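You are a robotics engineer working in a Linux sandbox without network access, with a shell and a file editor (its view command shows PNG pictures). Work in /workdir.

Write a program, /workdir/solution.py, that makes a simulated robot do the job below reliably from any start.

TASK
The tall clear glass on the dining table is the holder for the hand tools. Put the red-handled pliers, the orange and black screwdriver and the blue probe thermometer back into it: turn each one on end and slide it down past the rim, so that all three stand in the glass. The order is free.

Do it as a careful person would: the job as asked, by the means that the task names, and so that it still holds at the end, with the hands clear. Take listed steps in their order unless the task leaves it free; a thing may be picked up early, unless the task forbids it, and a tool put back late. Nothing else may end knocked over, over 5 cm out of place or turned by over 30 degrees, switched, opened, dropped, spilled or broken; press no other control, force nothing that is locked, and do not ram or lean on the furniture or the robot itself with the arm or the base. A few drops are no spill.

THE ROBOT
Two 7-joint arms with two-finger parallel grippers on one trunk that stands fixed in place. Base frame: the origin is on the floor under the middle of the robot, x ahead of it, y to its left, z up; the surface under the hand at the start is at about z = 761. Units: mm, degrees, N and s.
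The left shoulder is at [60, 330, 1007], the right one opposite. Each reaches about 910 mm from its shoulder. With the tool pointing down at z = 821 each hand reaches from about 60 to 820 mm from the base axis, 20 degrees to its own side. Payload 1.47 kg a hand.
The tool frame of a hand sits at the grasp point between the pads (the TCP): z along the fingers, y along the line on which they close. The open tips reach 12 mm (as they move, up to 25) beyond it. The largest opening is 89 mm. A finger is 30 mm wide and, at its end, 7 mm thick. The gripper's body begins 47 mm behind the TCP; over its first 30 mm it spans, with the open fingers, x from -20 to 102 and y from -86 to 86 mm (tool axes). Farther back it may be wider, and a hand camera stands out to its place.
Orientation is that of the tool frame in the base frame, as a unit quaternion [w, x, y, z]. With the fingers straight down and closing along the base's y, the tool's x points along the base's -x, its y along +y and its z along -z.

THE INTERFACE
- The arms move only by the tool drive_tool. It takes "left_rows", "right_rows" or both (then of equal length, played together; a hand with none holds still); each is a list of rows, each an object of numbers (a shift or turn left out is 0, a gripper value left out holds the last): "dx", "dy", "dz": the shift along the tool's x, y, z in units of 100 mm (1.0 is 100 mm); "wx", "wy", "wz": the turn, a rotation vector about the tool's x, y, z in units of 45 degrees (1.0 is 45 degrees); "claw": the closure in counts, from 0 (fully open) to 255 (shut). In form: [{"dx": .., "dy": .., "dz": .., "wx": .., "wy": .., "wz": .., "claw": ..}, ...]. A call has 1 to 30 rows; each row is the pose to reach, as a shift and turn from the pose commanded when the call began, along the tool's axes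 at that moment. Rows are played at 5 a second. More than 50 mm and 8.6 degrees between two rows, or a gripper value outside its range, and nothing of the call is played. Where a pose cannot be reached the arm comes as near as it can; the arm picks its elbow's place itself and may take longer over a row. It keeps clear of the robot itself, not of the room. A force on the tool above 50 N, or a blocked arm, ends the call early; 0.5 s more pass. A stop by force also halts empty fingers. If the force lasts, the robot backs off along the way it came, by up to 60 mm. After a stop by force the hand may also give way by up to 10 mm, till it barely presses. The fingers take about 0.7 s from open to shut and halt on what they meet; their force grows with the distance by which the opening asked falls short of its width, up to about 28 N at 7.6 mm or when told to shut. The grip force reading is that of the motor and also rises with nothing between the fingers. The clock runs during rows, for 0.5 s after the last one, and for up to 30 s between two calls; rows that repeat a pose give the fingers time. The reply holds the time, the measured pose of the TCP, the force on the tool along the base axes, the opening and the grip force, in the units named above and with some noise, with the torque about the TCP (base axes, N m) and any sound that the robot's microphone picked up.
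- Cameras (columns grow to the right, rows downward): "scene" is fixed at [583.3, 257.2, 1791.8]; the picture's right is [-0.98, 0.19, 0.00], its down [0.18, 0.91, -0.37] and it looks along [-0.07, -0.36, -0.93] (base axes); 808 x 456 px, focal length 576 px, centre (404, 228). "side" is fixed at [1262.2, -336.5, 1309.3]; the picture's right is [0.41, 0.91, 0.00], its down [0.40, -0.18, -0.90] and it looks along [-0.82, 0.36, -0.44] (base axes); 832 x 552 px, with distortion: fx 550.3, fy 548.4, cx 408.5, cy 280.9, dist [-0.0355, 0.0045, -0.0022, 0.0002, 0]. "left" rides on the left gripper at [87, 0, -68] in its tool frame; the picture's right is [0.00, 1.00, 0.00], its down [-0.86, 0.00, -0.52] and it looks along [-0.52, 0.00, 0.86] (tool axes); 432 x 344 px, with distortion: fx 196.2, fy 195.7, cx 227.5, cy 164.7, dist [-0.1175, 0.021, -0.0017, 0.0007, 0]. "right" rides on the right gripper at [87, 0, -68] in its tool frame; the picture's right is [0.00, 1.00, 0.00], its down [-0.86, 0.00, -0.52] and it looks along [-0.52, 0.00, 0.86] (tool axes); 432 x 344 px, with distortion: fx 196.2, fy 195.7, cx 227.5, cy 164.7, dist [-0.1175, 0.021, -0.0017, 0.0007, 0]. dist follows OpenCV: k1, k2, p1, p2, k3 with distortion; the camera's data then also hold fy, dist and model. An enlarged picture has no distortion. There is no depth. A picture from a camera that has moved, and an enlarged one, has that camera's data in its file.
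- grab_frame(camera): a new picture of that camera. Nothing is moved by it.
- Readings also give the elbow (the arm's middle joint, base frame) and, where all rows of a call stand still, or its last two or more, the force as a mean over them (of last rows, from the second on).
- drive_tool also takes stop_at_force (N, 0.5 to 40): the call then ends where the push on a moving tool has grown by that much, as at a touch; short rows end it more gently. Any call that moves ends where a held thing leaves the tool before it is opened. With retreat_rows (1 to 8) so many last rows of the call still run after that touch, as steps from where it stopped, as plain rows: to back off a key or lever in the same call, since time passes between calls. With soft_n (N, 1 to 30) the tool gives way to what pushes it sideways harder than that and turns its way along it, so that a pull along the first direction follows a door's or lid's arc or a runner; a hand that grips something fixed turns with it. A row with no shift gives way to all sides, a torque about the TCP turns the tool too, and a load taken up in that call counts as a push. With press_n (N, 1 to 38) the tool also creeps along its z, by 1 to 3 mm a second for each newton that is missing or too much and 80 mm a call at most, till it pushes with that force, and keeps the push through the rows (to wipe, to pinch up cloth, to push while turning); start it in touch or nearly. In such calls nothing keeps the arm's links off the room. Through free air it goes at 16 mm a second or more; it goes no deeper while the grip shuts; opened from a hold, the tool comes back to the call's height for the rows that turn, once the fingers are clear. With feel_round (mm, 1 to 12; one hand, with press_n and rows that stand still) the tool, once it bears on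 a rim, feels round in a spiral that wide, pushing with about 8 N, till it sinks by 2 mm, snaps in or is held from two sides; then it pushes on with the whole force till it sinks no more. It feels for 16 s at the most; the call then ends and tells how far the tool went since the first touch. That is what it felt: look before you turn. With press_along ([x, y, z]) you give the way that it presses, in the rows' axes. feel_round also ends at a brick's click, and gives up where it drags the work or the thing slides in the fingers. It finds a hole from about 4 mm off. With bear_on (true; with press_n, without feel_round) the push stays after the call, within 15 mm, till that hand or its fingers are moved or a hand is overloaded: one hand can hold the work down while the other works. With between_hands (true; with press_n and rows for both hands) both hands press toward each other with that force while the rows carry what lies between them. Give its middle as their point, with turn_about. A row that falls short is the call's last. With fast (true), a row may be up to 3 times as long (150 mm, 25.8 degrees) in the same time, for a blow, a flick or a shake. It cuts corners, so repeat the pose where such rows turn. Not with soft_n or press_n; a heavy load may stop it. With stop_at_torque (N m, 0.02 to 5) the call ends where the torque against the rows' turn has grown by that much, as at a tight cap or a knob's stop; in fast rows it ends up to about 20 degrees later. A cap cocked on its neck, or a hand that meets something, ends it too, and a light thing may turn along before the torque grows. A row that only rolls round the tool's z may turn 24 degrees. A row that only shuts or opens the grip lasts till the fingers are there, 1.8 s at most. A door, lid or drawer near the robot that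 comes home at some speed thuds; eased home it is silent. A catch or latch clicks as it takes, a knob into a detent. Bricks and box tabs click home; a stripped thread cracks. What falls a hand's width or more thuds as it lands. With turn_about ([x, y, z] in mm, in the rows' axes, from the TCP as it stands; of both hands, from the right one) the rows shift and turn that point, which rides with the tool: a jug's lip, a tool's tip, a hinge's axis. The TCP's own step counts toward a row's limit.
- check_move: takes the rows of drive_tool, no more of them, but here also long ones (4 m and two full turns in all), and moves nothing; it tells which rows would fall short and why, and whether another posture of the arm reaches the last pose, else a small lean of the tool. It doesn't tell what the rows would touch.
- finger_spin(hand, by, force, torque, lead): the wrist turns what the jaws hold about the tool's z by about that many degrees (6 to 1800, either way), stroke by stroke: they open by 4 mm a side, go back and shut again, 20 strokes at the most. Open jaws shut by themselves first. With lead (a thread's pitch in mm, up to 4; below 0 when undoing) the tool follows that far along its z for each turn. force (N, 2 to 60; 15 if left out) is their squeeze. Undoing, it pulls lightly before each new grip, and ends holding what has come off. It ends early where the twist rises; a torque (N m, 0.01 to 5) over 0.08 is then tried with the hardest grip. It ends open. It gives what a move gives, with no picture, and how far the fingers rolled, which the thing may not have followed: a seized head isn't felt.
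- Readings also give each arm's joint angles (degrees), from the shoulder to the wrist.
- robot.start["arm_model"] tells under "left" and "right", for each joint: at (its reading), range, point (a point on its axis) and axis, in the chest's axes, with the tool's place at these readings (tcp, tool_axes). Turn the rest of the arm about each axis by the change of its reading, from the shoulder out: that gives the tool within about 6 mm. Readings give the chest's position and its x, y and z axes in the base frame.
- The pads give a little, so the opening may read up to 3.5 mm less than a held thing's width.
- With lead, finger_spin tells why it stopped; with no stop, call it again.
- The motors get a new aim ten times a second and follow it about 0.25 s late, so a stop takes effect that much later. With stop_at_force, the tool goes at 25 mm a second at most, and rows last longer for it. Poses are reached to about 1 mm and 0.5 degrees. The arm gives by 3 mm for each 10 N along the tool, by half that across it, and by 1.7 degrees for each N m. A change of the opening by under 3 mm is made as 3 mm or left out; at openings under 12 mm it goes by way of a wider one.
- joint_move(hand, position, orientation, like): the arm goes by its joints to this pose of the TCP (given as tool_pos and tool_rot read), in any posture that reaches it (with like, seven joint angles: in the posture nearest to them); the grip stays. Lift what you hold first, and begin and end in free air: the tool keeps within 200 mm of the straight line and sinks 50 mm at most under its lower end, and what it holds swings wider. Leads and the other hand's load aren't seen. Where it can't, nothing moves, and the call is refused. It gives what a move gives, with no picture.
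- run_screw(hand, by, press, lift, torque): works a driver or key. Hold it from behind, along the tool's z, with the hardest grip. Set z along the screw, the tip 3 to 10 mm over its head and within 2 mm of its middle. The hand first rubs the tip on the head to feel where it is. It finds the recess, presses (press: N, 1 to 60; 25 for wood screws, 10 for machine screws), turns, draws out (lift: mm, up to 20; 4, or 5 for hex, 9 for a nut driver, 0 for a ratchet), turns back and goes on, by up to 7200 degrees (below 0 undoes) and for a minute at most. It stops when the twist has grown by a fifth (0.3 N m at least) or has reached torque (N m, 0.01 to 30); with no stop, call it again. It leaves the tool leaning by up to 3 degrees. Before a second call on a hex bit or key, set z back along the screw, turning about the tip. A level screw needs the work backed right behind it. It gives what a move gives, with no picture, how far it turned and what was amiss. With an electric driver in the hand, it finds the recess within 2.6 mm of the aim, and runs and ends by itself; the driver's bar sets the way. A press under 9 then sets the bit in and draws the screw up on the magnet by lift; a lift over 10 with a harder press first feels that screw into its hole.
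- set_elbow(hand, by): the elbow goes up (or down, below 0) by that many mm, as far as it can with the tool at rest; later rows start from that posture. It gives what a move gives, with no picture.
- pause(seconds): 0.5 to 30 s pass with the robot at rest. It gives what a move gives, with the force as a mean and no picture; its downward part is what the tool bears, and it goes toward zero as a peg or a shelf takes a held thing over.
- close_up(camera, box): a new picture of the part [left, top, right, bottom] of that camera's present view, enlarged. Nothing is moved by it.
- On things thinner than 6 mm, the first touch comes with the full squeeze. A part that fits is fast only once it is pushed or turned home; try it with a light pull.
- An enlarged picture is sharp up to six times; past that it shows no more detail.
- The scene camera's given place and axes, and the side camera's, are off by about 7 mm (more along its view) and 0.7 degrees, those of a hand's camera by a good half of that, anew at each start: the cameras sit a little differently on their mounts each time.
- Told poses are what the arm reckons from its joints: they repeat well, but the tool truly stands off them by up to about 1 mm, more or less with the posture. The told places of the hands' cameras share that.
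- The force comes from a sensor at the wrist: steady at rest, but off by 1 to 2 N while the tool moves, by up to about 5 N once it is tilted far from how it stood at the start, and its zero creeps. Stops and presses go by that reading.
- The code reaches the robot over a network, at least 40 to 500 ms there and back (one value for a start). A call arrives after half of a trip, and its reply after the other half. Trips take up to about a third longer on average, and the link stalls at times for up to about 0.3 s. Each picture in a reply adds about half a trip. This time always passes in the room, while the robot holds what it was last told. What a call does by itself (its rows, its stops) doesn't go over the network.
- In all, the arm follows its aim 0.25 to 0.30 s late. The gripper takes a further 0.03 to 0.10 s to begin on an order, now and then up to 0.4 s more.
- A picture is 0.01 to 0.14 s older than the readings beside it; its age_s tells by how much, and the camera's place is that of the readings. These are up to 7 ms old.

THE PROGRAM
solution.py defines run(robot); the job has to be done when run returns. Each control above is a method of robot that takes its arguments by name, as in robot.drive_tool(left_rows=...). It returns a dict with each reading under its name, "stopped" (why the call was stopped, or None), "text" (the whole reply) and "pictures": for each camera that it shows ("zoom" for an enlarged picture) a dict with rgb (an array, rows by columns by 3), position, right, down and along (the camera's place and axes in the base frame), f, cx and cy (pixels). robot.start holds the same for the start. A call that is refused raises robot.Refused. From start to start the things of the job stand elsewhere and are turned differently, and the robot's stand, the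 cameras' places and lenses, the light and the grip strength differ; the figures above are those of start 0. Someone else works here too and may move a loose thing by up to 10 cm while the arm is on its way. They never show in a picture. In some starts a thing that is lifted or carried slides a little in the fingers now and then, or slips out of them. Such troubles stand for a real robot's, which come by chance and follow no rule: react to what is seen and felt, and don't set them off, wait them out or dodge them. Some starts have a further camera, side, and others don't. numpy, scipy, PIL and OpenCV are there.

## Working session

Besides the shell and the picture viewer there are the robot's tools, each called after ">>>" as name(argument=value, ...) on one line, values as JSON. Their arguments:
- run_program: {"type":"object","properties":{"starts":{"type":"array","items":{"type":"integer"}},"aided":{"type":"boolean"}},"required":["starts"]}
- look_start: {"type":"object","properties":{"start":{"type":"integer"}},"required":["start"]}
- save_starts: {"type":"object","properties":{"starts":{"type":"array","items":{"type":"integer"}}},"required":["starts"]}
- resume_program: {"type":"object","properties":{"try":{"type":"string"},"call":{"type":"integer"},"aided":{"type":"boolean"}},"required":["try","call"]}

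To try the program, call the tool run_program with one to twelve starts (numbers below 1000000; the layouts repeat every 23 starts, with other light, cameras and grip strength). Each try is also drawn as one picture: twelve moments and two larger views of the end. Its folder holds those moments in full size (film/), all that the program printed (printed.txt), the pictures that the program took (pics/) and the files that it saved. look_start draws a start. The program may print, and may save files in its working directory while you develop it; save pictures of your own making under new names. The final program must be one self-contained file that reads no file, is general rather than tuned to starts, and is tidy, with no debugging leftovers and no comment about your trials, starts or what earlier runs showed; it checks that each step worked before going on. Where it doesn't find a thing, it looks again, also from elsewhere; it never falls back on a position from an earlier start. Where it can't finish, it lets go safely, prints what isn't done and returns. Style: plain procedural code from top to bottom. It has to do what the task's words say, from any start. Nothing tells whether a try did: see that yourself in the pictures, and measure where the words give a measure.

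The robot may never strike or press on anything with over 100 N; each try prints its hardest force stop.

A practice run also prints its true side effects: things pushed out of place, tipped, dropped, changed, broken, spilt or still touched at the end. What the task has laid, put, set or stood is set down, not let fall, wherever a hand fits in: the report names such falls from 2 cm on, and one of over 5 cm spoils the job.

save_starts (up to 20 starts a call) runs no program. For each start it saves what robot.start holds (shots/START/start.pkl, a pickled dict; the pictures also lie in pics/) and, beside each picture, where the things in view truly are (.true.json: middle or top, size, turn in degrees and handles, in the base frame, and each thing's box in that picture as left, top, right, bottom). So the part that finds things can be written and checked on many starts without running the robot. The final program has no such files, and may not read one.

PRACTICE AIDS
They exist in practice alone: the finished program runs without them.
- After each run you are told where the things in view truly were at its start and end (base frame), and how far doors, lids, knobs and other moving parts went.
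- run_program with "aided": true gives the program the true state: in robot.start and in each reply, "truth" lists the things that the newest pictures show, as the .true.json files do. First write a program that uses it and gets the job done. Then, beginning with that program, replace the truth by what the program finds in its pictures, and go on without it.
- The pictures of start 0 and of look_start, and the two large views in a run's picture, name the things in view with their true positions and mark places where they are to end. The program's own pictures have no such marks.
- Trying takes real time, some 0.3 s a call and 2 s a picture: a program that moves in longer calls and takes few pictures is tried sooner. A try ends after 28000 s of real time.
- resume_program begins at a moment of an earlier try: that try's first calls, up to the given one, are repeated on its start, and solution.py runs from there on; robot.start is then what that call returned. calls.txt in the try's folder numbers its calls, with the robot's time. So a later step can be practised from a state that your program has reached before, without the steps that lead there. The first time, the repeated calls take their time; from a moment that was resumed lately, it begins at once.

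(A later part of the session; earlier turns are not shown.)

```bash
cd /workdir/dev; cat p3_move.py p4_cam.py p5_table.py
```

```text
# ---------------------------------------------------------------- moving

def pose_of(job, hand):
    w, x, y, z = job["now"][hand + "_tool_rot"]
    pose = np.eye(4)
    pose[:3, :3] = Rotation.from_quat([x, y, z, w]).as_matrix()
    pose[:3, 3] = job["now"][hand + "_tool_pos"]
    return pose


def joints_of(job, hand):
    return np.array(job["now"][hand + "_joint angles"])


def opening_of(job, hand):
    return job["now"][hand + "_width"]


def call(job, control, **arguments):
    """Use a control of the robot and keep its readings; None if it is refused."""
    robot = job["robot"]
    try:
        reply = getattr(robot, control)(**arguments)
    except robot.Refused as refusal:
        print(f"{control} was refused: {refusal}")
        return None
    job["now"].update(reply)
    if reply.get("stopped"): print("   STOPPED", control, reply["stopped"])  # DBG
    for key in reply:  # DBG
        if "sound" in key or "hear" in key: print("   SOUND", key, reply[key])  # DBG
    return reply


def rows_through(origin, poses, mm, degrees):
    """Rows for drive_tool that lead from the origin through the poses, in steps of at most this size."""
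    rows, last = [], origin
    for pose in poses:
        distance, angle = apart(last, pose)
        count = int(np.ceil(max(distance / mm, angle / degrees, 1)))
        turn = Rotation.from_matrix(last[:3, :3].T @ pose[:3, :3]).as_rotvec(degrees=True)
        for k in np.arange(1, count + 1) / count:
            rows.append(shifted(last @ step(turn=k * turn), k * (pose - last)[:3, 3]))
        last = pose
    return rows


def as_rows(origin, poses):
    rows = []
    for pose in np.linalg.inv(origin) @ np.array(poses):
        values = [*(pose[:3, 3] / 100), *(Rotation.from_matrix(pose[:3, :3]).as_rotvec(degrees=True) / 45)]
        rows.append({key: float(value) for key, value in zip(("dx", "dy", "dz", "wx", "wy", "wz"), values)})
    return rows


def glide(job, hand, *poses, mm=20.0, degrees=5.0, **options):
    """Move the hand on straight lines through the poses; True if it got to the last without being stopped."""
    path = rows_through(pose_of(job, hand), poses, mm, degrees)
    for first in range(0, len(path), 30):
        rows = as_rows(pose_of(job, hand), path[first:first + 30])
        reply = call(job, "drive_tool", **{hand + "_rows": rows}, **options)
        if reply is None or reply["stopped"]:
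            return False
    distance, angle = apart(pose_of(job, hand), poses[-1])
    if not (distance < 5 and angle < 3): print("   SHORT", distance, angle, joints_of(job, hand))  # DBG
    return distance < 5 and angle < 3


def can_glide(job, hand, *poses):
    """Whether the arm, as it stands, can follow these poses."""
    origin = pose_of(job, hand)
    rows = as_rows(origin, rows_through(origin, poses, 40, 15))
    reply = call(job, "check_move", **{hand + "_rows": rows[-30:]})
    if reply is not None and "fall short" in reply["text"]: print("   CHECK", reply["text"])  # DBG
    return reply is not None and not any("would fall short" in key for key in reply)


def travel(job, hand, goal):
    """Go to a posture by the joints, round whatever is in the way; True if the arm got there."""
    arm = job["arms"][hand]
    path = find_path(job, hand, goal)
    if path is None:
        print(f"There is no clear way for the {hand} arm.")
        return False
    last = joints_of(job, hand)
    for k in (1, 0):
        before = path[k - 1] if k else last
        if np.linalg.norm(unit(path[k] - before + 1e-6) - unit(path[k + 1] - path[k] + 1e-6)) < 0.01:
            del path[k]
    for stop in path:
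        for joints in np.linspace(last, stop, 2 + int(abs(stop - last).max() / 70))[1:]:
            pose = forward(arm, joints)[0][0]
            x, y, z, w = Rotation.from_matrix(pose[:3, :3]).as_quat()
            reply = call(job, "joint_move", hand=hand, position=pose[:3, 3].tolist(),
                         orientation=[float(w), float(x), float(y), float(z)], like=joints.tolist())
            if reply is None:
                poses = forward(arm, np.linspace(last, joints, 9)[1:])[0]
                if not (can_glide(job, hand, *poses) and glide(job, hand, *poses, mm=30, degrees=8)):
                    return False
                print("   glided; joints off by", joints_of(job, hand) - joints)  # DBG
            elif reply["stopped"]:
                return False
            last = joints
    return True


def set_opening(job, hand, opening):
    """Drive the fingers to this opening (mm); 0 shuts them with their full force."""
    claw = int(np.clip(round(255 * (1 - opening / FULL_OPENING)), 0, 255))
    call(job, "drive_tool", **{hand + "_rows": [{"claw": claw}] * 3})
    return opening_of(job, hand)


# ---------------------------------------------------------------- cameras

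def make_view(camera, picture):
    """A picture with its camera's told pose (x right, y down, z ahead) and lens."""
    return dict(camera=camera, rgb=np.asarray(picture["rgb"], np.uint8),
                told=frame(picture["position"], picture["right"], picture["along"]),
                focal=np.array([picture["f"], picture.get("fy", picture["f"])]),
                centre=np.array([picture["cx"], picture["cy"]]),
                dist=np.array(picture.get("dist", np.zeros(5)), float))


def eye_of(job, view):
    """Where the camera of a view truly stood."""
    return view["told"] @ job["askew"][view["camera"]]


def project(job, view, points):
    """Pixels (column, row) of points; those behind the camera or far aside land outside the picture."""
    eye = eye_of(job, view)
    local = (np.asarray(points, float)[..., :3] - eye[:3, 3]) @ eye[:3, :3]
    x, y = np.moveaxis(local[..., :2] / np.maximum(local[..., 2:], 1e-3), -1, 0)
    k1, k2, p1, p2, k3 = view["dist"]
    r2 = np.minimum(x * x + y * y, 4)
    radial = 1 + r2 * (k1 + r2 * (k2 + r2 * k3))
    bent = np.stack([x * radial + 2 * p1 * x * y + p2 * (r2 + 2 * x * x),
                     y * radial + p1 * (r2 + 2 * y * y) + 2 * p2 * x * y], -1)
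    return np.clip(bent * view["focal"] + view["centre"] - 0.5, -2e4, 2e4)


def on_level(eye, rays, z):
    """Where a camera's rays meet the level z."""
    rays = rays @ eye[:3, :3].T
    return eye[:3, 3] + rays * ((z - eye[2, 3]) / np.minimum(rays[:, 2], -1e-3))[:, None]


def sample(image, pixels):
    """An image's values at pixels of any shape; nothing outside it."""
    flat = np.float32(pixels).reshape(-1, 2)
    rows = np.pad(flat, ((0, 1024 - len(flat) % 1024), (0, 0))).reshape(-1, 1024, 2)
    values = cv2.remap(image, rows, None, cv2.INTER_LINEAR)
    return values.reshape((-1,) + image.shape[2:])[:len(flat)].reshape(pixels.shape[:-1] + image.shape[2:])


def in_picture(view, pixels):
    height, width = view["rgb"].shape[:2]
    return (pixels[..., 0] > 1) & (pixels[..., 0] < width - 2) & (pixels[..., 1] > 1) & (pixels[..., 1] < height - 2)


def box_round(job, camera, balls):
    """The part of a camera's present view that shows these balls, or None if they are mostly out of its sight."""
    whole = dict(job["first"][camera])
    if camera in HANDS:
        whole["told"] = pose_of(job, camera) @ job["mounts"][camera]
    balls = np.asarray(balls, float)
    pixels = project(job, whole,
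                     (balls[:, None, :3] + balls[:, None, 3:] * np.vstack([np.eye(3), -np.eye(3)])).reshape(-1, 3))
    if in_picture(whole, pixels).mean() < 0.4:
        return None
    return [int(v) for v in (*np.maximum(pixels.min(0), 0), *np.minimum(pixels.max(0) + 1, whole["rgb"].shape[1::-1]))]


def look(job, cameras, balls=None):
    """New views from these cameras; if balls are given, enlarged to them and only from cameras that see them."""
    views = []
    for camera in cameras:
        box = None if balls is None else box_round(job, camera, balls)
        reply = call(job, "grab_frame",
                     camera=camera) if balls is None else box and call(job, "close_up", camera=camera, box=box)
        if reply:
            views.append(make_view(camera, reply["pictures"]["zoom" if box else camera]))
            dbg_log(job, views[-1])  # DBG
    return views


def hiding(eye, target, balls):
    """How much these balls are in the way of the sight from an eye to a target and round it."""
    sight, towards = target - eye, balls[:, :3] - eye
    ranges = np.linalg.norm(towards, axis=1)
    off = np.arccos(np.clip(towards @ unit(sight) / ranges, -1, 1)) - np.arcsin(np.minimum(balls[:, 3] / ranges, 1))
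    return below(np.maximum(off[ranges < np.linalg.norm(sight) - 60], 0), 0.35).max(initial=0)


def viewpoints(job, hand, eye, target, rolls, keep_off):
    """(cost, posture) for each roll at which a hand's camera can look from eye at a target, with the hand up high."""
    others, ahead, found = np.vstack([obstacles(job), keep_off]), unit(target - eye), []
    for roll in rolls:
        camera = frame(eye, np.cross(ahead, UP), ahead) @ step(turn=(0, 0, roll)) @ step(turn=(-8, 0, 0))
        pose = camera @ np.linalg.inv(job["mounts"][hand])
        balls = carried(pose, np.vstack([HAND_BALLS, finger_balls(FULL_OPENING)]))
        if over_table(job, balls) < CHAIR_HEIGHT or gap_between(balls, others) < 50:
            continue
        reach = postures(job, hand, [pose], others)
        if reach:
            links = arm_balls(job["arms"][hand], reach[1][0])[1][0, len(HAND_BALLS):]
            cost = reach[0] + 3 * below(gap_between(balls, others),
                                        200) + 5 * hiding(eye, target, np.vstack([links, keep_off]))
            found.append((cost, reach[1][0]))
    return found


def watch(job, hand, target, towards, distance, rolls, keep_off):
    """Take a free hand to where it sees the target from about this direction and distance; True if it got there."""
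    rated = []
    for swing, rise, factor in itertools.product(range(-60, 61, 20), (42, 55, 68), (1.0, 1.25, 1.6)):
        away = np.cos(np.radians(rise)) * level(towards + np.radians(swing)) + np.sin(np.radians(rise)) * UP
        extra = (swing / 35) ** 2 + ((rise - 42) / 30) ** 2 + 2 * (factor - 1)
        for cost, joints in viewpoints(job, hand, target + factor * distance * away, target, rolls, keep_off):
            rated.append((cost + extra + abs(joints - joints_of(job, hand)).max() / 250, joints))
    if opening_of(job, hand) < FULL_OPENING - 10:
        set_opening(job, hand, FULL_OPENING)
    return any(travel(job, hand, joints) for _, joints in sorted(rated, key=lambda option: option[0])[:4])


def arm_at(job, hand, joints=None):
    """Balls that cover an arm in a posture, or as it stands."""
    return arm_balls(job["arms"][hand], joints_of(job, hand) if joints is None else joints)[1][0]


def side_of(hand):
    return 1 if hand == "left" else -1


# ---------------------------------------------------------------- the table, and the cameras' true places

def level_grid(corner, cell, shape, z):
    """Points of a level grid, indexed along x and y."""
    x, y = np.meshgrid(corner[0] + cell * np.arange(shape[0]), corner[1] + cell * np.arange(shape[1]), indexing="ij")
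    return np.stack([x, y, np.full(shape, z)], -1)


def blur(image, sigma):
    return cv2.GaussianBlur(image, (0, 0), sigma)


def cloth_pattern(job, view):
    """The fine pattern that a view shows, laid on the map of the table, and where on the map the view is sharp."""
    points = level_grid(MAP_CORNER, MAP_CELL, MAP_SHAPE, job["table"])
    pixels = project(job, view, points)
    sight = points - eye_of(job, view)[:3, 3]
    seen = in_picture(view, pixels) & (np.linalg.norm(sight, axis=-1) < 2.2 * abs(sight[..., 2]))
    grey = sample(np.log(np.float32(view["rgb"]).mean(2) + 10), pixels)
    return (blur(grey, 1.0) - blur(grey, 4.0)) * ndimage.minimum_filter(seen, 13)


def tie_points(first, second, reach):
    """Places (x, y) of the same bits of pattern on two maps that are off by up to so many cells."""
    half, ties = 12, []
    for i in range(half + reach, MAP_SHAPE[0] - half - reach, 16):
        for j in range(half + reach, MAP_SHAPE[1] - half - reach, 16):
            patch = first[i - half:i + half + 1, j - half:j + half + 1]
            around = second[i - half - reach:i + half + reach + 1, j - half - reach:j + half + reach + 1]
            if not (patch.all() and around.all()) or patch.std() < 0.015:
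                continue
            match = cv2.matchTemplate(around, patch, cv2.TM_CCOEFF_NORMED)
            a, b = np.unravel_index(match.argmax(), match.shape)
            if match[a, b] < 0.8 or not (0 < a < 2 * reach and 0 < b < 2 * reach):
                continue
            slope = np.gradient(match[a - 1:a + 2, b - 1:b + 2])
            bend = np.array([[np.gradient(s, axis=k, edge_order=2)[1, 1] for k in (0, 1)] for s in slope])
            bend *= [[2, 1], [1, 2]]
            if np.linalg.eigvalsh(-bend)[0] > 0.04:
                shift = np.array([a, b]) - reach - np.linalg.solve(bend, [s[1, 1] for s in slope])
                ties.append([(i, j), shift + (i, j)])
    return MAP_CORNER + MAP_CELL * np.reshape(ties, (-1, 2, 2))


def tied_rays(job, views):
    """For each pair of views from different places that share bits of the cloth: their numbers and rays to them."""
    patterns, pairs = [cloth_pattern(job, view) for view in views], []
    for pair in itertools.combinations(range(len(views)), 2):
        eyes = [eye_of(job, views[number]) for number in pair]
        ties = tie_points(patterns[pair[0]], patterns[pair[1]], 11) if apart(*eyes)[0] > 150 else []
        if len(ties) > 5:
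            ties = np.concatenate([ties, np.full((len(ties), 2, 1), job["table"])], -1)
            pairs.append([(pair[k], unit(ties[:, k] - eye[:3, 3]) @ eye[:3, :3]) for k, eye in enumerate(eyes)])
    return pairs


def adjust_cameras(job, views):
    """Find how each camera sits on its mount, and the table's height, so that all views show the cloth alike.

    Returns the points of the cloth on which they agree.
    """
    pairs = tied_rays(job, views)
    if not pairs:
        return np.zeros((0, 3))

    def settle(values):
        job["table"] = TABLE_Z + 5 * values[-1]
        moves = values[:-1].reshape(-1, 2, 3)
        for camera, (shift, turn) in zip(CAMERAS, moves):
            size = 0.5 if camera in HANDS else 1.0
            job["askew"][camera] = step(size * shift * (5, 5, 12), size * turn * 0.6)
        eyes = [eye_of(job, view) @ step(0.5 * shift, 0.06 * turn)
                for view, (shift, turn) in zip(views, moves[len(CAMERAS):])]
        hits = [[on_level(eyes[number], rays, job["table"]) for number, rays in pair] for pair in pairs]
        return np.concatenate(hits, 1)

    def misfit(values, scale):
        gaps = np.diff(settle(values), axis=0)[0, ::2, :2]
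        size = (gaps ** 2).sum(1, keepdims=True) + 1e-9
        return np.concatenate([(scale * gaps * np.sqrt(np.log1p(size / scale ** 2) / size)).ravel(), values])

    values = np.zeros(6 * (len(CAMERAS) + len(views)) + 1)
    for scale in (6.0, 1.0):
        values = optimize.least_squares(misfit, values, args=(scale,), ftol=1e-3).x
    ends = settle(values)
    job["dbg"] = values, np.linalg.norm(ends[0] - ends[1], axis=1)  # DBG
    cloth = ends.mean(0)[np.linalg.norm(ends[0] - ends[1], axis=1) < 1.2]
    ranges = cdist(cloth, cloth)
    return cloth[((ranges > 20) & (ranges < 70)).sum(1) >= 3]


def depth_within(mask):
    """For each cell of a map, how far it lies within a mask (mm); below zero outside."""
    return (ndimage.distance_transform_edt(mask) - ndimage.distance_transform_edt(~mask)) * MAP_CELL


def cells_of(points):
    cells = np.round((np.array(points)[:, :2] - MAP_CORNER) / MAP_CELL)
    return np.int32(cells.clip(0, np.array(MAP_SHAPE) - 1))


def hull_of(points):
    mask = np.zeros(MAP_SHAPE, np.uint8)
    return depth_within(cv2.fillConvexPoly(mask, cv2.convexHull(cells_of(points)[:, ::-1].copy()), 1) > 0)


def chart_table(job, cloth):
    """From points where the cloth was seen: the table's area, its bare part, and the cloth's colour in each camera."""
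    unseen = np.ones(MAP_SHAPE, bool)
    unseen[tuple(cells_of(cloth).T)] = False
    job["area"] = hull_of(cloth)
    job["bare"] = depth_within(depth_within(unseen) < 65)
    for camera, view in job["first"].items():
        pixels = project(job, view, cloth)
        pixels = pixels[in_picture(view, pixels)]
        if len(pixels) > 20:
            job["white"][camera] = np.median(sample(view["rgb"], pixels), 0)
```

```bash
cd /workdir/dev; cat p6_see.py
```

```text
# ---------------------------------------------------------------- seeing the tools

def ramp(value, low, high):
    return np.clip((value - low) / (high - low), 0, 1)


def colours(job, view):
    """How much each pixel of a view looks red, orange, blue and black."""
    if "colours" not in view:
        balanced = blur(np.float32(view["rgb"] / job["white"][view["camera"]]), 0.6)
        hue, strength, value = cv2.split(cv2.cvtColor(balanced, cv2.COLOR_RGB2HSV))
        hue = (hue + 90) % 360 - 90 - 14 * (strength - 0.6)
        vivid = ramp(strength, 0.2, 0.42) * ramp(value, 0.1, 0.2)
        view["colours"] = np.float32(np.dstack([
            vivid * ramp(abs(hue - 1), 10, 6), vivid * ramp(abs(hue - 18.5), 7,
                                                            4.5), vivid * ramp(abs(hue - 208), 24, 14),
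            ramp(value, 0.62, 0.42) * ramp(strength, 0.35, 0.2)]))
    return view["colours"]


def colour_at(job, view, points, which):
    """How much points look like their colours (indices, along the last axis but one of the points)."""
    values = sample(colours(job, view), project(job, view, points))
    return values[..., np.arange(len(which)), which]


def outline(balls, axis, eye):
    """Points on a tool's coloured outline as seen from an eye, with their outward directions and colours."""
    ahead = unit(balls[:, :3] - eye)
    across = unit(np.cross(ahead, axis + 1e-6))
    angles = np.arange(8)[:, None, None] * np.pi / 4
    outward = (np.cos(angles) * across + np.sin(angles) * np.cross(across, ahead)).reshape(-1, 3)
    which = np.tile(np.arange(len(balls)), 8)
    ranges = np.linalg.norm(balls[:, :3] - eye, axis=1)
    points = balls[which,
                   :3] + outward * (balls[:, 3] / np.sqrt(1 - np.minimum(balls[:, 3] / ranges, 0.9) ** 2))[which, None]
    free = balls[which, 4] != STEEL
    for beyond, margin in ((0, -0.3), (3, 1.5)):
        cosines = unit(points + beyond * outward - eye) @ ahead.T
        free &= (ranges * np.sqrt(np.maximum(1 - cosines ** 2, 0)) - balls[:, 3]).min(1) > margin
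    return points[free], outward[free], balls[which[free], 4].astype(int)


def edge_offsets(job, view, shape, pose, reach):
    """A tool's outline in a view, how far outward its colour's edge is seen from each point, and how plainly."""
    points, outward, paint = outline(carried(pose, shape), pose[:3, 0], eye_of(job, view)[:3, 3])
    steps = np.arange(-reach - 4, reach + 4.1, 0.5)
    profile = colour_at(job, view, points + steps[:, None, None] * outward, paint)
    fall = -5 * ndimage.gaussian_filter1d(profile, 2.0, axis=0, order=1)[8:-8]
    fall *= in_picture(view, project(job, view, points + (reach + 3) * outward))
    steps = steps[8:-8, None]
    best = steps[(fall * np.exp(-(steps / reach) ** 2)).argmax(0), 0]
    near = np.maximum(fall, 0) ** 2 * (abs(steps - best) < 2.1) + 1e-9 * (steps == best)
    worth = np.where(paint == BLACK, 0.25, 1)
    plain = ramp((fall * (steps == best)).sum(0), 0.2, 0.6) * worth / max(worth.sum(), 1)
    return points, outward, (near * steps).sum(0) / near.sum(0), plain


def fit_tool(job, views, shape, guess, leeway, pivot=50.0):
    """The pose near a guess that best fits a tool's outline in the views, and the share of outline found in each view.

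    leeway tells how far the guess may be off: shifts and turns (degrees) in the tool's axes, about a pivot along it.
    Besides, each view may show the tool a little shifted or swollen.
    """
    prior = np.concatenate([leeway] + [(1.2, 1.2, 1.2, 0.5)] * len(views)) ** -2.0
    values = np.zeros(len(prior))
    for reach in (12, 12, 8, 8, 5, 4, 3, 3, 0):
        centre = guess @ step((pivot, 0, 0)) @ step(values[:3], values[3:6])
        pose = centre @ step((-pivot, 0, 0))
        if not reach:
            break
        rows, offsets, plain = [], [], []
        for k, view in zip(range(6, len(values), 4), views):
            points, outward, offset, edge = edge_offsets(job, view, shape, shifted(pose, values[k:k + 3]), reach)
            block = np.zeros((len(points), len(values)))
            block[:, :3] = outward @ guess[:3, :3]
            block[:, 3:6] = np.radians(np.cross(points - centre[:3, 3], outward)) @ centre[:3, :3]
            block[:, k:k + 3], block[:, k + 3] = outward, 1
            rows.append(block), offsets.append(offset - values[k + 3]), plain.append(edge)
        table, wanted, change = np.vstack(rows), np.concatenate(offsets), np.zeros(len(values))
        for scale in (reach, reach / 2, reach / 3, reach / 4):
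            weights = 25 * np.concatenate(plain) / (1 + ((wanted - table @ change) / max(scale, 1.2)) ** 2) ** 2
            change = np.linalg.solve(table.T @ (weights[:, None] * table) + np.diag(prior),
                                     table.T @ (weights * wanted) - prior * values)
        values += change
    return pose, np.array([edge[abs(offset) < 1.5].sum() for offset, edge in zip(offsets, plain)])


def likeness(job, views, shape, poses):
    """For each pose: how much more the views show a tool's colours just within its outline than just without."""
    points, outward, paint = outline(shape, np.array([1.0, 0, 0]), np.array([50, 0, -1000.0]))
    keep = slice(None, None, 1 + len(points) // 24)
    inner, outer = (carried(poses, (points + k * outward)[keep]) for k in (-5, 7))
    return sum((colour_at(job, view, inner, paint[keep]) - 0.6 * colour_at(job, view, outer, paint[keep])).mean(-1)
               for view in views)


def end_marks(job, views, tool, pose):
    """How plainly the views show a steel shaft at a tool's front and, on the thermometer, the button at its rear."""
    along, across = np.meshgrid(np.linspace(112, tool["length"] - 10, 40), np.arange(-8, 8.1, 0.5))
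    shaft = carried(pose, np.stack([along, across, 0 * along], -1).reshape(-1, 3)).reshape(along.shape + (3,))
    marks = 0.0
    for view in views:
        pixels = project(job, view, shaft)
        seen = in_picture(view, pixels).all(0)
        if seen.sum() > 15:
            profile = np.median(np.log(sample(view["rgb"], pixels[:, seen]).mean(-1) + 10), 1)
            marks += min(np.ptp(profile - ndimage.gaussian_filter1d(profile, 6)), 0.4)
        if tool is THERMOMETER:
            rear, left, right = colour_at(job, view,
                                          carried(pose, [(13, 0, -9), (13, 12, -7), (13, -12, -7)]), [BLUE] * 3)
            marks += max(min(left, right) - rear, 0)
    return marks


def likely_lying(job, views, tool, middle, radius):
    """The roughly best pose for a tool on the table, within a radius of a point, or None."""
    anchor = tool["parts"][len(tool["parts"]) // 6]
    count = int(radius / 2) + 1
    places = level_grid(middle[:2] - radius, 4.0, (count, count), job["table"] + tool["height"]).reshape(-1, 3)
    places = places[map_value(job["area"], places) > -120]
    if not len(places):
        return None
    colour = sum(colour_at(job, view, places[:, None], [int(anchor[4])])[:, 0] for view in views)
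    places = places[np.argsort(-colour)[:min(500, (colour > 0.5 * max(colour.max(), 1)).sum())]]
    if not len(places):
        return None
    turned = np.array([lying(job, tool, 0, 0, yaw) for yaw in np.radians(np.arange(0, 360, 8))])
    poses = np.repeat(turned[None], len(places), 0)
    poses[..., :2, 3] += places[:, None, :2] - carried(turned, [anchor])[:, 0, :2]
    poses = poses.reshape(-1, 4, 4)
    return poses[likeness(job, views, tool["parts"], poses).argmax()]


def see_lying(job, views, name):
    """Look for a tool on the table, near its last place or else anywhere, and note it; True if it shows plainly."""
    last = job["tools"].get(name)
    region = (job["middle"], 800) if last is None else (carried(last, [(50, 0, 0)])[0], 180)
    rated = []
    for tool in sorted(FORMS[name], key=lambda form: form is not job["forms"][name]):
        guesses = [] if last is None else [(0.1, off, lying(job, tool, *last[:2, 3], bearing(last[:3, 0])))
                                           for off in (2, 20)]
        best = likely_lying(job, views, tool, *region)
        if best is not None:
            guesses += [(0, 20, best),
                        (0, 20, lying(job, tool, *carried(best, [(101, 0, 0)])[0, :2], bearing(-best[:3, 0])))]
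        for bonus, off, guess in guesses:
            pose, shares = fit_tool(job, views, tool["parts"], guess, (off, off, 1, 2, 1, off))
            rated.append((shares.sum() + 0.5 * end_marks(job, views, tool, pose) + bonus, shares.max(), pose, tool))
        if rated and max(option[1] for option in rated) > 0.85:
            break
    _, share, pose, tool = max(rated, key=lambda option: option[0], default=(0, 0, None, None))
    job["dbg"] = round(share, 2), [form is tool for form in FORMS[name]].index(True) if tool else None  # DBG
    if share > 0.45:
        job["tools"][name], job["forms"][name] = lying(job, tool, *pose[:2, 3], bearing(pose[:3, 0])), tool
    return share > 0.45


def see_standing(job, views, name):
    """Look for a tool in the glass and note it; True if it is seen to stand on the glass's floor."""
    chance, forms = np.random.default_rng(0), FORMS[name][:4]
    poses = [job["tools"][name]] if name in job["standing"] else []
    while len(poses) < 1200:
        foot, at_rim = (radius * np.sqrt(chance.random()) * level(chance.uniform(0, 2 * np.pi))[:2]
                        for radius in (24, 26))
        heading = job["heading"] + chance.normal(0, 0.7)
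        poses.append(standing(job, forms[0], heading, foot, (at_rim - foot) / GLASS_DEPTH, 0))
    fits = []
    for tool in forms:
        for k in [0, *np.argsort(-likeness(job, views, tool["parts"], np.array(poses)))[:3]]:
            fits.append((*fit_tool(job, views, tool["parts"], poses[k], (6, 8, 8, 20, 6, 6)), tool))
    pose, shares, tool = max(fits, key=lambda fit: fit[1].sum())
    tip = tip_of(tool, pose) - rim_centre(job) + GLASS_DEPTH * UP
    job["dbg"] = np.int32(tip), np.int32(100 * shares)  # DBG
    stands = shares.sum() > 0.6 and np.linalg.norm(tip[:2]) < 40 and abs(tip[2]) < 12
    if stands:
        job["tools"][name], job["forms"][name] = pose, tool
    return stands


def see_held(job, views):
    """Measure how the held tool sits in the fingers, where it can slide and swing; True if it shows plainly."""
    held = job["held"]
    hand, shape = pose_of(job, held["hand"]), held["tool"]["parts"]
    pads = finger_reach(opening_of(job, held["hand"])) - 8
    poses = np.array([hand @ step((x, 0, pads), (0, swing, 0)) @ step((0, 0, z - pads)) @ held["in_hand"]
                      for swing in range(-72, 73, 6) for x in range(-24, 25, 6) for z in (-6, 0, 6, 12)])
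    fits = []
    for guess in (hand @ held["in_hand"], poses[likeness(job, views, shape, poses).argmax()]):
        pivot = (np.linalg.inv(guess) @ hand @ [0, 0, pads, 1])[0]
        fits.append(fit_tool(job, views, shape, guess, (10, 1.5, 5, 3, 12, 2), pivot))
    pose, shares = fits[0] if fits[0][1].sum() > fits[1][1].sum() - 0.1 else fits[1]
    job["dbg"] = np.int32(100 * shares)  # DBG
    plain = shares.max() > 0.45 and (apart(pose, hand @ held["in_hand"])[1] < 12 or (shares > 0.25).sum() > 1)
    if plain:
        held["in_hand"] = np.linalg.inv(hand) @ pose
    return plain


# ---------------------------------------------------------------- seeing the glass

def glass_tint(job, views, places):
    """For places (x, y): how much greener the views are within a glass that stood there than beside it."""
    total = np.zeros(len(places))
    heights = np.linspace(15, 130, 8)[:, None] * UP + job["table"] * UP
    for view in views:
        red, green, blue = cv2.split(np.log(blur(np.float32(view["rgb"] / job["white"][view["camera"]]), 1.0) + 0.02))
        tint = np.clip(green - 0.6 * red - 0.4 * blue, 0, 0.08) * (green - blue > -0.12) * (green > -0.9)
        feet = np.pad(places, ((0, 0), (0, 1)))
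        across = unit(np.cross(feet - eye_of(job, view)[:3, 3], UP))
        stripes = [project(job, view, (feet + k * across)[:, None] + heights) for k in (50, -50, -18, 0, 18)]
        left, right, *within = sample(np.float32(tint), np.array(stripes)).mean(-1)
        total += np.mean(within, 0) - np.maximum(left, right)
    return total / 0.08


def edge_field(job, view, point):
    """The edges' direction at each pixel, as cosine and sine of twice its angle, fading where they are faint."""
    per_mm = view["focal"][0] / np.linalg.norm(point - eye_of(job, view)[:3, 3])
    image = blur(np.log(np.float32(view["rgb"]) + 15), max(0.35 * per_mm, 0.7))
    down, right = np.gradient(image, axis=(0, 1))
    xx, yy, xy = (blur((a * b).sum(-1), max(0.7 * per_mm, 0.7))
                  for a, b in ((right, right), (down, down), (right, down)))
    return np.dstack([xx - yy, 2 * xy]) / (xx + yy + np.median(xx + yy) + 1e-9)[..., None]


def glass_edges(job, view, field, middle, shifts):
    """For shifts (x, y) from a place: how well the rim and sides of a glass there follow a view's edges."""
    foot = np.array([*middle, job["table"]])
    sight = eye_of(job, view)[:3, 3] - foot
    angles = np.linspace(0, 2 * np.pi, 72, endpoint=False)
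    ring = np.stack([level(angle) for angle in angles])
    points, tangents = [foot + GLASS_HEIGHT * UP + (RIM_RADIUS - 1.2) * ring], [np.cross(UP, ring)]
    cosine = (FOOT_RADIUS + (RIM_RADIUS - FOOT_RADIUS) * sight[2] / GLASS_HEIGHT) / np.linalg.norm(sight[:2])
    for side in (1, -1) if cosine < 0.7 else ():
        outward = level(bearing(sight) + side * np.arccos(cosine))
        wall = np.linspace(FOOT_RADIUS * outward, RIM_RADIUS * outward + GLASS_HEIGHT * UP, 22)[2:-2]
        points.append(foot + wall - 0.7 * outward)
        tangents.append(np.tile(unit(points[-1][-1] - points[-1][0]), (18, 1)))
    points, tangents = np.vstack(points), np.vstack(tangents)
    along = unit(project(job, view, points + tangents) - project(job, view, points) + 1e-9)
    wanted = -np.stack([along[:, 0] ** 2 - along[:, 1] ** 2, 2 * along[:, 0] * along[:, 1]], -1)
    seen = sample(field, project(job, view, points + np.pad(shifts, ((0, 0), (0, 1)))[:, None]))
    return (seen * wanted).sum(-1).mean(-1)


def fit_glass(job, views, guess, radius):
    """The place within a radius of a guess where the glass's edges fit the views best, and how well in each view there.

    Where the views leave it open, the glass is taken to have stayed where it was.
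    """
    fields = [edge_field(job, view, np.array([*guess, job["table"] + GLASS_HEIGHT])) for view in views]
    for cell, span in ((1.5, radius), (0.4, 2.0)):
        count = int(2 * span / cell) + 1
        shifts = level_grid((-span, -span), cell, (count, count), 0).reshape(-1, 3)[:, :2]
        fits = np.array([glass_edges(job, view, field, guess, shifts) for view, field in zip(views, fields)]).clip(0)
        stayed = 0 if job["glass"] is None else 0.25 * np.exp(-((guess + shifts - job["glass"]) ** 2).sum(1) / 18)
        best = ndimage.gaussian_filter((fits.sum(0) + stayed).reshape(count, count), 0.8 / cell,
                                       mode="nearest").argmax()
        guess = guess + shifts[best]
    return guess, fits.max(1)


def see_glass(job, views, guess, radius):
    """Look for the glass near a guess and note its place; True if it shows plainly (in two views, if it moved)."""
    if not views:
        return False
    place, fits = fit_glass(job, views, guess, radius)
    job["dbg"] = np.int32(100 * fits)  # DBG
    stayed = job["glass"] is not None and np.linalg.norm(place - job["glass"]) < 5
    plain = fits.sum() > 0.65 if stayed else fits.sum() > 0.95 and (fits > 0.35).sum() > 1
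    if plain:
        for name in job["standing"]:
            job["tools"][name] = shifted(job["tools"][name], [*(place - job["glass"]), 0])
        job["glass"] = place
    return plain
```

```bash
cd /workdir/dev; cat p7_main.py
```

```text
# ---------------------------------------------------------------- finding things

def set_up(robot):
    """The state of the job: the robot's newest readings, its arms and cameras, and what is known of the table."""
    start = robot.start
    job = dict(robot=robot, now=dict(start), arms={hand: measure_arm(start, hand) for hand in HANDS}, table=TABLE_Z,
               glass=None, heading=0.0, tools={}, forms={name: FORMS[name][0]
                                                         for name in FORMS}, standing=[], held=None, failed=[])
    job["first"] = {camera: make_view(camera, start["pictures"][camera]) for camera in CAMERAS}
    job["askew"] = {camera: np.eye(4) for camera in CAMERAS}
    job["white"] = {camera: np.percentile(view["rgb"], 70, axis=(0, 1)) for camera, view in job["first"].items()}
    job["mounts"] = {hand: np.linalg.inv(pose_of(job, hand)) @ job["first"][hand]["told"] for hand in HANDS}
    job["home"] = {hand: joints_of(job, hand) for hand in HANDS}
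    job["middle"] = np.array([600.0, 0.0, TABLE_Z])
    job["area"] = job["bare"] = job["roaming"] = hull_of([(0, -500), (0, 500), (700, -300), (700, 300)])
    dbg_start(job)  # DBG
    return job


def survey(job, stations):
    """Views of the table from the scene camera and from the hands: at these stations, or else where they are."""
    views = [] if stations else look(job, HANDS)
    for swing, distance, rolls in stations:
        for hand in HANDS:
            if not (job["held"] and job["held"]["hand"] == hand):
                towards = bearing(job["middle"]) + np.pi - side_of(hand) * np.radians(swing)
                watch(job, hand, job["middle"], towards, distance, rolls, arm_at(job, other(hand)))
                views += look(job, [hand])
    return views + look(job, ["scene"])


def get_bearings(job):
    """Measure the cameras and the table, and find the glass and the tools; True if the glass was found."""
    views = list(job["first"].values())
    for stations in ((), STATIONS[:2], STATIONS[2:]):
        views += survey(job, stations) if stations else []
        cloth = adjust_cameras(job, views)
        near = cloth[np.linalg.norm(cloth[:, :2], axis=1) < 900]
        if len(near) < 30:
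            continue
        job["middle"] = (np.percentile(near, 5, axis=0) + np.percentile(near, 95, axis=0)) / 2
        chart_table(job, cloth)
        if stations:
            for view in views:
                view.pop("colours", None)
            for name in FORMS:
                see_lying(job, views, name)
                dbg_lying(job, name, job["tools"], "first")  # DBG
            if find_glass(job, views) and len(job["tools"]) == len(FORMS):
                break
    say(job, "glass", dbg_glass(job), job["dbg"], "table", round(job["table"], 1), "middle", job["middle"])  # DBG
    if job["glass"] is None:
        return False
    things = [job["glass"]] + [carried(pose, [(90, 0, 0)])[0, :2] for pose in job["tools"].values()]
    near = hull_of(things + [arm["shoulder"][:2] for arm in job["arms"].values()]) + 90
    job["roaming"] = np.maximum(near, np.minimum(job["area"], job["bare"] - 40))
    job["heading"] = choose_heading(job)
    return True


def close_to_glass(job, place, reach=130):
    return look(job, CAMERAS, [(*place, job["table"] + 120, reach)])


def find_glass(job, views):
    """Look closely round the glass's last place and where these views show its tint; the views that show it."""
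    guesses = []
    round_about = [] if job["glass"] is None else close_to_glass(job, job["glass"], 210)
    if round_about:
        guesses.append(fit_glass(job, round_about, job["glass"], 115)[0])
    places = level_grid(MAP_CORNER, 3 * MAP_CELL, tuple(np.array(MAP_SHAPE) // 3), 0).reshape(-1, 3)[:, :2]
    places = places[map_value(job["area"], places) > -40]
    tint = glass_tint(job, [view for view in views if view["camera"] in HANDS], places)
    for _ in range(3):
        guesses.append(places[tint.argmax()])
        tint[np.linalg.norm(places - guesses[-1], axis=1) < 50] = -np.inf
    for guess in guesses:
        close = close_to_glass(job, guess)
        if see_glass(job, close, guess, 30):
            return close
    return []


def follow_glass(job):
    """Make sure of the glass's place, searching from more and more places if it isn't there; the views that show it."""
    views = close_to_glass(job, job["glass"])
    if see_glass(job, views, job["glass"], 7):
        return views
    say(job, "glass not at its place", job.get("dbg"))  # DBG
    for stations in ((), STATIONS[:2], STATIONS[2:]):
        views = find_glass(job, survey(job, stations))
        say(job, "glass search", bool(views), job.get("dbg"), dbg_glass(job))  # DBG
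        if views:
            break
    return views


def on_table(job):
    """The tools that lie on the table, as far as is known."""
    return [name for name in job["tools"] if name not in job["standing"]]


def check_glass(job, names):
    """Look how these tools stand in the glass; the names of those seen there, or None if the glass isn't seen."""
    views = follow_glass(job)
    if not views:
        return None
    seen = []
    for name in names:
        if see_standing(job, views, name):
            seen.append(name)
        say(job, "stands" if name in seen else "NOT STANDING", name, *job["dbg"])  # DBG
    return seen


def take_stock(job):
    """Make sure of where the glass and each tool are, looking from more and more places while a tool is missing."""
    for stations in ((), STATIONS[:2], STATIONS[2:]):
        views = survey(job, stations)
        for name in on_table(job):
            if not see_lying(job, views, name) and stations:
                del job["tools"][name]
        seen = check_glass(job, [name for name in FORMS if name not in on_table(job)]) or []
        job["standing"] += [name for name in seen if name not in job["standing"]]
        missing = [name for name in FORMS if name not in seen and name not in on_table(job)]
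        for name in missing:
            if stations or name not in job["standing"]:
                job["standing"] = [inside for inside in job["standing"] if inside != name]
                job["tools"].pop(name, None)
                see_lying(job, views, name)
                dbg_lying(job, name, job["tools"], "search")  # DBG
        if all(name in seen or name in on_table(job) for name in FORMS):
            return


# ---------------------------------------------------------------- taking a tool up and laying it down

def held_pose(job):
    return pose_of(job, job["held"]["hand"]) @ job["held"]["in_hand"]


def still_held(job):
    """Whether the fingers are still apart by the held tool's width; if not, the tool counts as lost."""
    held = job["held"]
    if held and (job["now"].get("stopped") or opening_of(job, held["hand"]) < held["tool"]["width"] - 5):
        call(job, "pause", seconds=1.0)
    if held and opening_of(job, held["hand"]) < held["tool"]["width"] / 3:
        print(f"The {held['tool']['name']} slipped out of the fingers.")
        job["held"] = None
        back_off(job, held["hand"])
    return job["held"] is not None


def back_off(job, hand):
    """Lift a hand clear of what is under it."""
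    rise = np.clip(job["table"] + 260 - pose_of(job, hand)[2, 3], 40, 120)
    for shift in (rise * UP, rise * UP - 40 * level(bearing(pose_of(job, hand)[:3, 3])), rise / 2 * UP):
        goal = shifted(pose_of(job, hand), shift)
        if can_glide(job, hand, goal):
            return glide(job, hand, goal, mm=10)
    return False


def check_hold(job, beside=()):
    """Look how the held tool sits in the fingers, with these balls in sight too; the views if it shows plainly."""
    if not still_held(job):
        return []
    hand, balls = job["held"]["hand"], balls_of(job["held"]["tool"], held_pose(job)) + (0, 0, 0, 30)
    views = look(job, [hand]) + look(job, [other(hand), "scene"], np.vstack([balls, *beside]))
    before = job["held"]["in_hand"]  # DBG
    plain = bool(views) and see_held(job, views)
    dbg_held(job, before, plain)  # DBG
    return views if still_held(job) and plain else []


def go_down_to(job, name, plan):
    """Lower the open fingers round a lying tool, looking again on the way; False if it is no longer as it was.

    A pinch for dragging goes on by feel where the hand hides the tool's handle from its camera.
    """
    hand, grip = plan["hand"], plan["grip"]
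    for height, mm in ((42, 5.0), (22, 3.0), (0, 1.5), (None, None)):
        views, before = look(job, [hand]), job["tools"][name]
        seen = [lying_tool
                for lying_tool in sorted(on_table(job), key=name.__eq__) if views and see_lying(job, views, lying_tool)]
        dbg_lying(job, name, seen, height)  # DBG
        if name not in seen and plan["way"] != "drag":
            del job["tools"][name]
            return False
        tool, pose = job["forms"][name], job["tools"][name]
        shift, turn = apart(pose @ grip, before @ grip)
        if shift > (15 if height == 42 else 7) or turn > 7 or gripped(tool) is not plan["tool"]:
            return False
        if span_at(tool, grip) > opening_of(job, hand) - 3:
            return False
        if not reach_for(job, hand, tool, pose, grip, obstacles(job, name)):
            return False
        if height is None:
            return True
        if height == 42 and not glide(job, hand, hover_over(pose, grip)):
            return False
        if not glide(job, hand, hover_over(pose, grip, height), mm=mm, stop_at_force=3.0):
            if apart(pose_of(job, hand), pose @ grip)[0] > 5:
                return False
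            glide(job, hand, shifted(pose_of(job, hand), 1.5 * UP))


def close_in_on(job, name, plan):
    """Bring the open fingers round a lying tool; if that fails, the hand is lifted clear again."""
    set_opening(job, plan["hand"], plan["opening"])
    if not travel(job, plan["hand"], plan["posture"]):
        return False
    if go_down_to(job, name, plan):
        return True
    back_off(job, plan["hand"])
    return False


def pick_up(job, name, plan):
    """Shut the fingers on a tool and lift it off the table; True if it is in the hand."""
    hand = plan["hand"]
    width = set_opening(job, hand, 0)
    say(job, "shut", width, "for", round(span_at(plan["tool"], plan["grip"]), 1))  # DBG
    if abs(width - span_at(plan["tool"], plan["grip"])) > 7:
        set_opening(job, hand, plan["opening"])
        back_off(job, hand)
        return False
    job["held"] = dict(tool=plan["tool"], hand=hand, in_hand=np.linalg.inv(plan["grip"]))
    job["forms"][name] = plan["tool"]
    glide(job, hand, hover_over(job["tools"].pop(name), plan["grip"]), mm=10)
    check_hold(job)
    return job["held"] is not None


def drag(job, name, plan):
    """Pinch a tool, slide it over the table to the planned place and leave it there; True if it got there."""
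    hand, goal = plan["hand"], plan["place"] @ plan["square"]
    set_opening(job, hand, 0)
    glide(job, hand, shifted(pose_of(job, hand), 6 * UP), mm=2)
    arrived = opening_of(job, hand) > 2 and glide(job, hand, shifted(goal, 6 * UP), mm=5, degrees=2, stop_at_force=6.0)
    say(job, "dragged", arrived, opening_of(job, hand))  # DBG
    if opening_of(job, hand) > 2:
        glide(job, hand, shifted(pose_of(job, hand), -5 * UP), mm=1.5, stop_at_force=3.0)
        pose = pose_of(job, hand) @ np.linalg.inv(plan["square"])
        job["tools"][name] = lying(job, job["forms"][name], *pose[:2, 3], bearing(pose[:3, 0]))
    set_opening(job, hand, plan["opening"])
    back_off(job, hand)
    return arrived


def way_down(job, planned):
    """Where to lay the held tool, as it now sits in the fingers: (place, hover posture), or None."""
    tool, hand, grip = job["held"]["tool"], job["held"]["hand"], np.linalg.inv(job["held"]["in_hand"])
    others, tip = obstacles(job), (tool["length"], 0, 0)
    if planned is not None and gap_between(balls_of(tool, planned), others) > 25:
        found = reach_for(job, hand, tool, planned, grip, others)
        if found:
            return planned, found[1]
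    places = resting_places(job, tool, held_pose(job), ways_in(job, tool), others)
    for slant in (0, 20, 45):
        rated = []
        for cost, place in places[:60]:
            place = place @ step(tip, (0, -slant, 0)) @ step(np.negative(tip))
            found = reach_for(job, hand, tool, place, grip, others)
            if found:
                rated.append((cost + found[0], place, found[1]))
        if rated:
            return min(rated, key=lambda option: option[0])[1:]
    return None


def lay_down(job, place=None):
    """Lay the held tool on the table, at the planned place if that is still free; True if it was set down."""
    tool, hand = job["held"]["tool"], job["held"]["hand"]
    for _ in range(5):
        place, posture = way_down(job, place) or (None, None)
        arrived = place is not None and travel(job, hand, posture)
        check_hold(job)
        if job["held"] is None:
            return False
        if not arrived:
            place = None
            continue
        views = survey(job, ())
        for name in on_table(job):
            see_lying(job, views, name)
        follow_glass(job)
        grip = np.linalg.inv(job["held"]["in_hand"])
        found = reach_for(job, hand, tool, place, grip, obstacles(job))
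        if not found or gap_between(balls_of(tool, place), obstacles(job)) < 25:
            continue
        if glide(job, hand,
                 hover_over(place, grip)) and glide(job, hand, hover_over(place, grip, 14), mm=5, stop_at_force=3.0):
            glide(job, hand, hover_over(place, grip, -4), mm=1.5, stop_at_force=3.0)
        if not still_held(job):
            return False
        say(job, "laid", tool["name"], "gap", round(over_table(job, balls_of(tool, held_pose(job))), 1))  # DBG
        if apart(pose_of(job, hand), place @ grip)[0] < 14:
            set_opening(job, hand, found[2])
            job["held"], job["tools"][tool["name"]] = None, lying(job, tool, *place[:2, 3], bearing(place[:3, 0]))
            glide(job, hand, hover_over(place, grip), mm=10)
            return True
        back_off(job, hand)
    return False


def let_go(job):
    """If a tool can't be laid flat: lower it as it is over the nearest free spot until it touches, and open."""
    tool, hand = job["held"]["tool"], job["held"]["hand"]
    print(f"The {tool['name']} could not be laid down flat; it is lowered to the table as it is.")
    lowered = shifted(held_pose(job), -over_table(job, balls_of(tool, held_pose(job))) * UP)
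    shifts = [np.array([x, y, 0.0]) for x in range(-300, 301, 50) for y in range(-300, 301, 50)]
    shifts.sort(key=lambda shift: place_cost(job, tool, shifted(lowered, shift), obstacles(job))[0]
                + np.linalg.norm(shift) / 200)
    for shift in shifts:
        down = shifted(lowered @ np.linalg.inv(job["held"]["in_hand"]), shift - 4 * UP)
        over = shifted(pose_of(job, hand), shift)
        if can_glide(job, hand, over, down) and glide(job, hand, over, mm=5, stop_at_force=4.0):
            glide(job, hand, down, mm=3, stop_at_force=3.0)
            break
    job["held"] = None
    set_opening(job, hand, min(opening_of(job, hand) + 2 * LET_GO, FULL_OPENING))
    back_off(job, hand)


# ---------------------------------------------------------------- standing a tool in the glass

def hand_at(job, entry, height):
    """The hand's pose that has the held tool on its way in, with the tip so high over the glass's floor."""
    held = job["held"]
    return slide(job, held["tool"], entry["heading"], entry["seat"], entry["back"],
                 height) @ np.linalg.inv(held["in_hand"])


def tip_height(job):
    return tip_of(job["held"]["tool"], held_pose(job))[2] - job["table"] - GLASS_FLOOR


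def bring_over_rim(job, heading, tried):
    """Turn the held tool on end before the glass, look at both, and carry it over the rim; the way in, or None."""
    hand = job["held"]["hand"]
    for _ in range(4):
        entry = choose_entry(job, heading, range(-40, 41, 10), tried)
        if entry is None:
            say(job, "no entry")  # DBG
            return None
        arrived = travel(job, hand, entry["posture"])
        plain = check_hold(job)
        if job["held"] is None or check_glass(job, job["standing"]) is None:
            return None
        entry = choose_entry(job, entry["heading"], (0,), tried)
        if not (arrived and plain and entry):
            continue
        say(job, "entry", round(np.degrees(entry["heading"] - job["heading"])), entry["seat"].ravel().round(), "back", entry["back"], "crowding", round(entry["cost"], 2))  # DBG
        above = hand_at(job, entry, pass_height(job, entry["heading"]))
        before = shifted(above, -STAND_OFF * level(entry["heading"]))
        shift, turn = apart(pose_of(job, hand), before)
        if shift < 60 and turn < 20 and can_glide(job, hand, before, above, hand_at(job, entry, 90),
                                                  hand_at(job, entry, 0)):
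            if glide(job, hand, before, above, mm=12):
                return entry
            if not still_held(job):
                return None
        else:
            heading += np.radians(5)
    return None


def lower_into_glass(job, entry, doubtful):
    """Slide the held tool down past the rim, looking again on the way; True if it has come down to the glass's floor.

    If doubtful, the glass has to show at its place each time, although the hand hides much of it.
    """
    tool, hand = job["held"]["tool"], job["held"]["hand"]
    for heights in ((pass_height(job, entry["heading"]), GLASS_DEPTH, 118), (95, 62), (33,)):
        before = job["held"]["in_hand"]
        views = check_hold(job, [(*(rim_centre(job) - 60 * UP), 90)])
        if not views or apart(before, job["held"]["in_hand"])[1] > 15:
            return False
        say(job, "glass", np.int32(100 * fit_glass(job, views, job["glass"], 3)[1]), dbg_glass(job))  # DBG
        if doubtful and heights[0] > 90 and fit_glass(job, views, job["glass"], 3)[1].sum() < 0.42:
            return False
        if not glide(job, hand, *[hand_at(job, entry, height) for height in heights], mm=5, stop_at_force=4.0):
            say(job, "stuck at", still_held(job) and round(tip_height(job)))  # DBG
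            return False
    lowest = lowest_height(job, tool, np.linalg.inv(job["held"]["in_hand"]), entry["heading"], entry["seat"])
    if lowest > LONGEST_DROP + 3:
        return False
    if glide(job, hand, hand_at(job, entry, lowest + 10), mm=4, stop_at_force=4.0):
        glide(job, hand, hand_at(job, entry, lowest or -5), mm=1.2, stop_at_force=2.5)
    say(job, "down at", still_held(job) and round(tip_height(job), 1), "lowest", lowest)  # DBG
    return still_held(job) and tip_height(job) < lowest + 8


def draw_out(job, hand, heading):
    """Lift the hand until what it holds is over the rim, and take it back from the glass."""
    rise = pass_height(job, heading) - tip_height(job)
    up = shifted(pose_of(job, hand), max(rise, 0) * UP)
    return glide(job, hand, up, mm=5) and glide(job, hand, shifted(up, -STAND_OFF * level(heading)), mm=12)


def withdraw(job, hand, heading):
    """Open the fingers at the glass and draw them back, feeling whether they catch on anything."""
    width = opening_of(job, hand)
    for opening in (min(width + LET_GO, FULL_OPENING), FULL_OPENING):
        set_opening(job, hand, opening)
        if glide(job, hand, pose_of(job, hand) @ step((0, 0, -60)), mm=5, stop_at_force=4.0):
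            break
    away = shifted(pose_of(job, hand), 60 * UP - 40 * level(heading))
    return glide(job, hand, away, mm=12) if can_glide(job, hand, away) else back_off(job, hand)


def put_in(job, heading):
    """Stand the held tool in the glass; True if it was let go there."""
    tool, hand, tried, places = job["held"]["tool"], job["held"]["hand"], [], []
    for _ in range(5):
        entry = bring_over_rim(job, heading, tried)
        if entry is None:
            return False
        places.append(job["glass"])
        if lower_into_glass(job, entry, len(places) < 2 or np.linalg.norm(places[-1] - places[-2]) > 5):
            job["tools"][tool["name"]] = slide(job, tool, entry["heading"], entry["seat"], 0, 0)
            job["heading"] = job["heading"] if job["standing"] else entry["heading"]
            job["standing"].append(tool["name"])
            job["held"] = None
            withdraw(job, hand, entry["heading"])
            return True
        if not still_held(job):
            return False
        if tip_height(job) < GLASS_DEPTH + 15:
            tried.append(entry["seat"])
        draw_out(job, hand, entry["heading"])
        if not still_held(job):
            return False
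    return False


# ---------------------------------------------------------------- the job

def watch_glass(job, hand, keep_off):
    """Take a free hand out of the other's way, to where its camera sees the glass from the side."""
    target = rim_centre(job) + 40 * UP - 40 * level(job["heading"])
    towards = job["heading"] + np.pi - side_of(hand) * np.radians(65)
    return watch(job, hand, target, towards, 480, ALL_ROLLS, keep_off) or travel(job, hand, job["home"][hand])


def carry_out(job, name, plan):
    """Take a tool to the glass or to a better place on the table, as planned; True if that worked."""
    if plan["way"] == "drag":
        return drag(job, name, plan)
    if not pick_up(job, name, plan):
        return False
    if plan["way"] == "detour":
        return lay_down(job, plan["place"])
    done = put_in(job, plan["heading"])
    if job["held"]:
        lay_down(job)
    return done


def move_tool(job, name):
    """Plan the next move with a lying tool and make it, noting a grip that fails; False if it can't be taken."""
    plan = choose_plan(job, name)
    if plan is None:
        print(f"No way was found to take the {name}.")
        return False
    hand, plan["tool"] = plan["hand"], gripped(job["forms"][name])
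    say(job, "PLAN", name, hand, np.int32(plan["grip"][:3, 3]), np.int32(np.degrees(np.arcsin(plan["grip"][:2, 2]))), int(np.sign(plan["grip"][0, 0])), round(plan["cost"], 1), plan["way"])  # DBG
    watch_glass(job, other(hand),
                np.vstack([arm_at(job, hand, joints) for joints in (None, plan["posture"], plan["next"])]))
    if not (close_in_on(job, name, plan) and carry_out(job, name, plan)):
        job["failed"].append((name, hand, plan["grip"]))
    if job["held"]:
        let_go(job)
    return True


def run(robot):
    job = set_up(robot)
    if not get_bearings(job):
        print("The glass was not found, so no tool is put into it.")
        return
    tries, out_of_reach = dict.fromkeys(FORMS, 0), []
    while True:
        waiting = [name for name in FORMS
                   if name in on_table(job) and tries[name] < MOST_TRIES and out_of_reach.count(name) < 2]
        if not waiting:
            break
        name = min(waiting, key=out_of_reach.count)
        tries[name] += 1
        out_of_reach = [] if move_tool(job, name) else out_of_reach + [name]
        take_stock(job)
    for hand in HANDS:
        if gap_between(arm_at(job, hand), glass_balls(job)) < 150:
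            watch_glass(job, hand, arm_at(job, other(hand)))
    for name in FORMS:
        print(f"In the glass: the {name}." if name in job["standing"] else f"Not done: putting in the {name}.")
```

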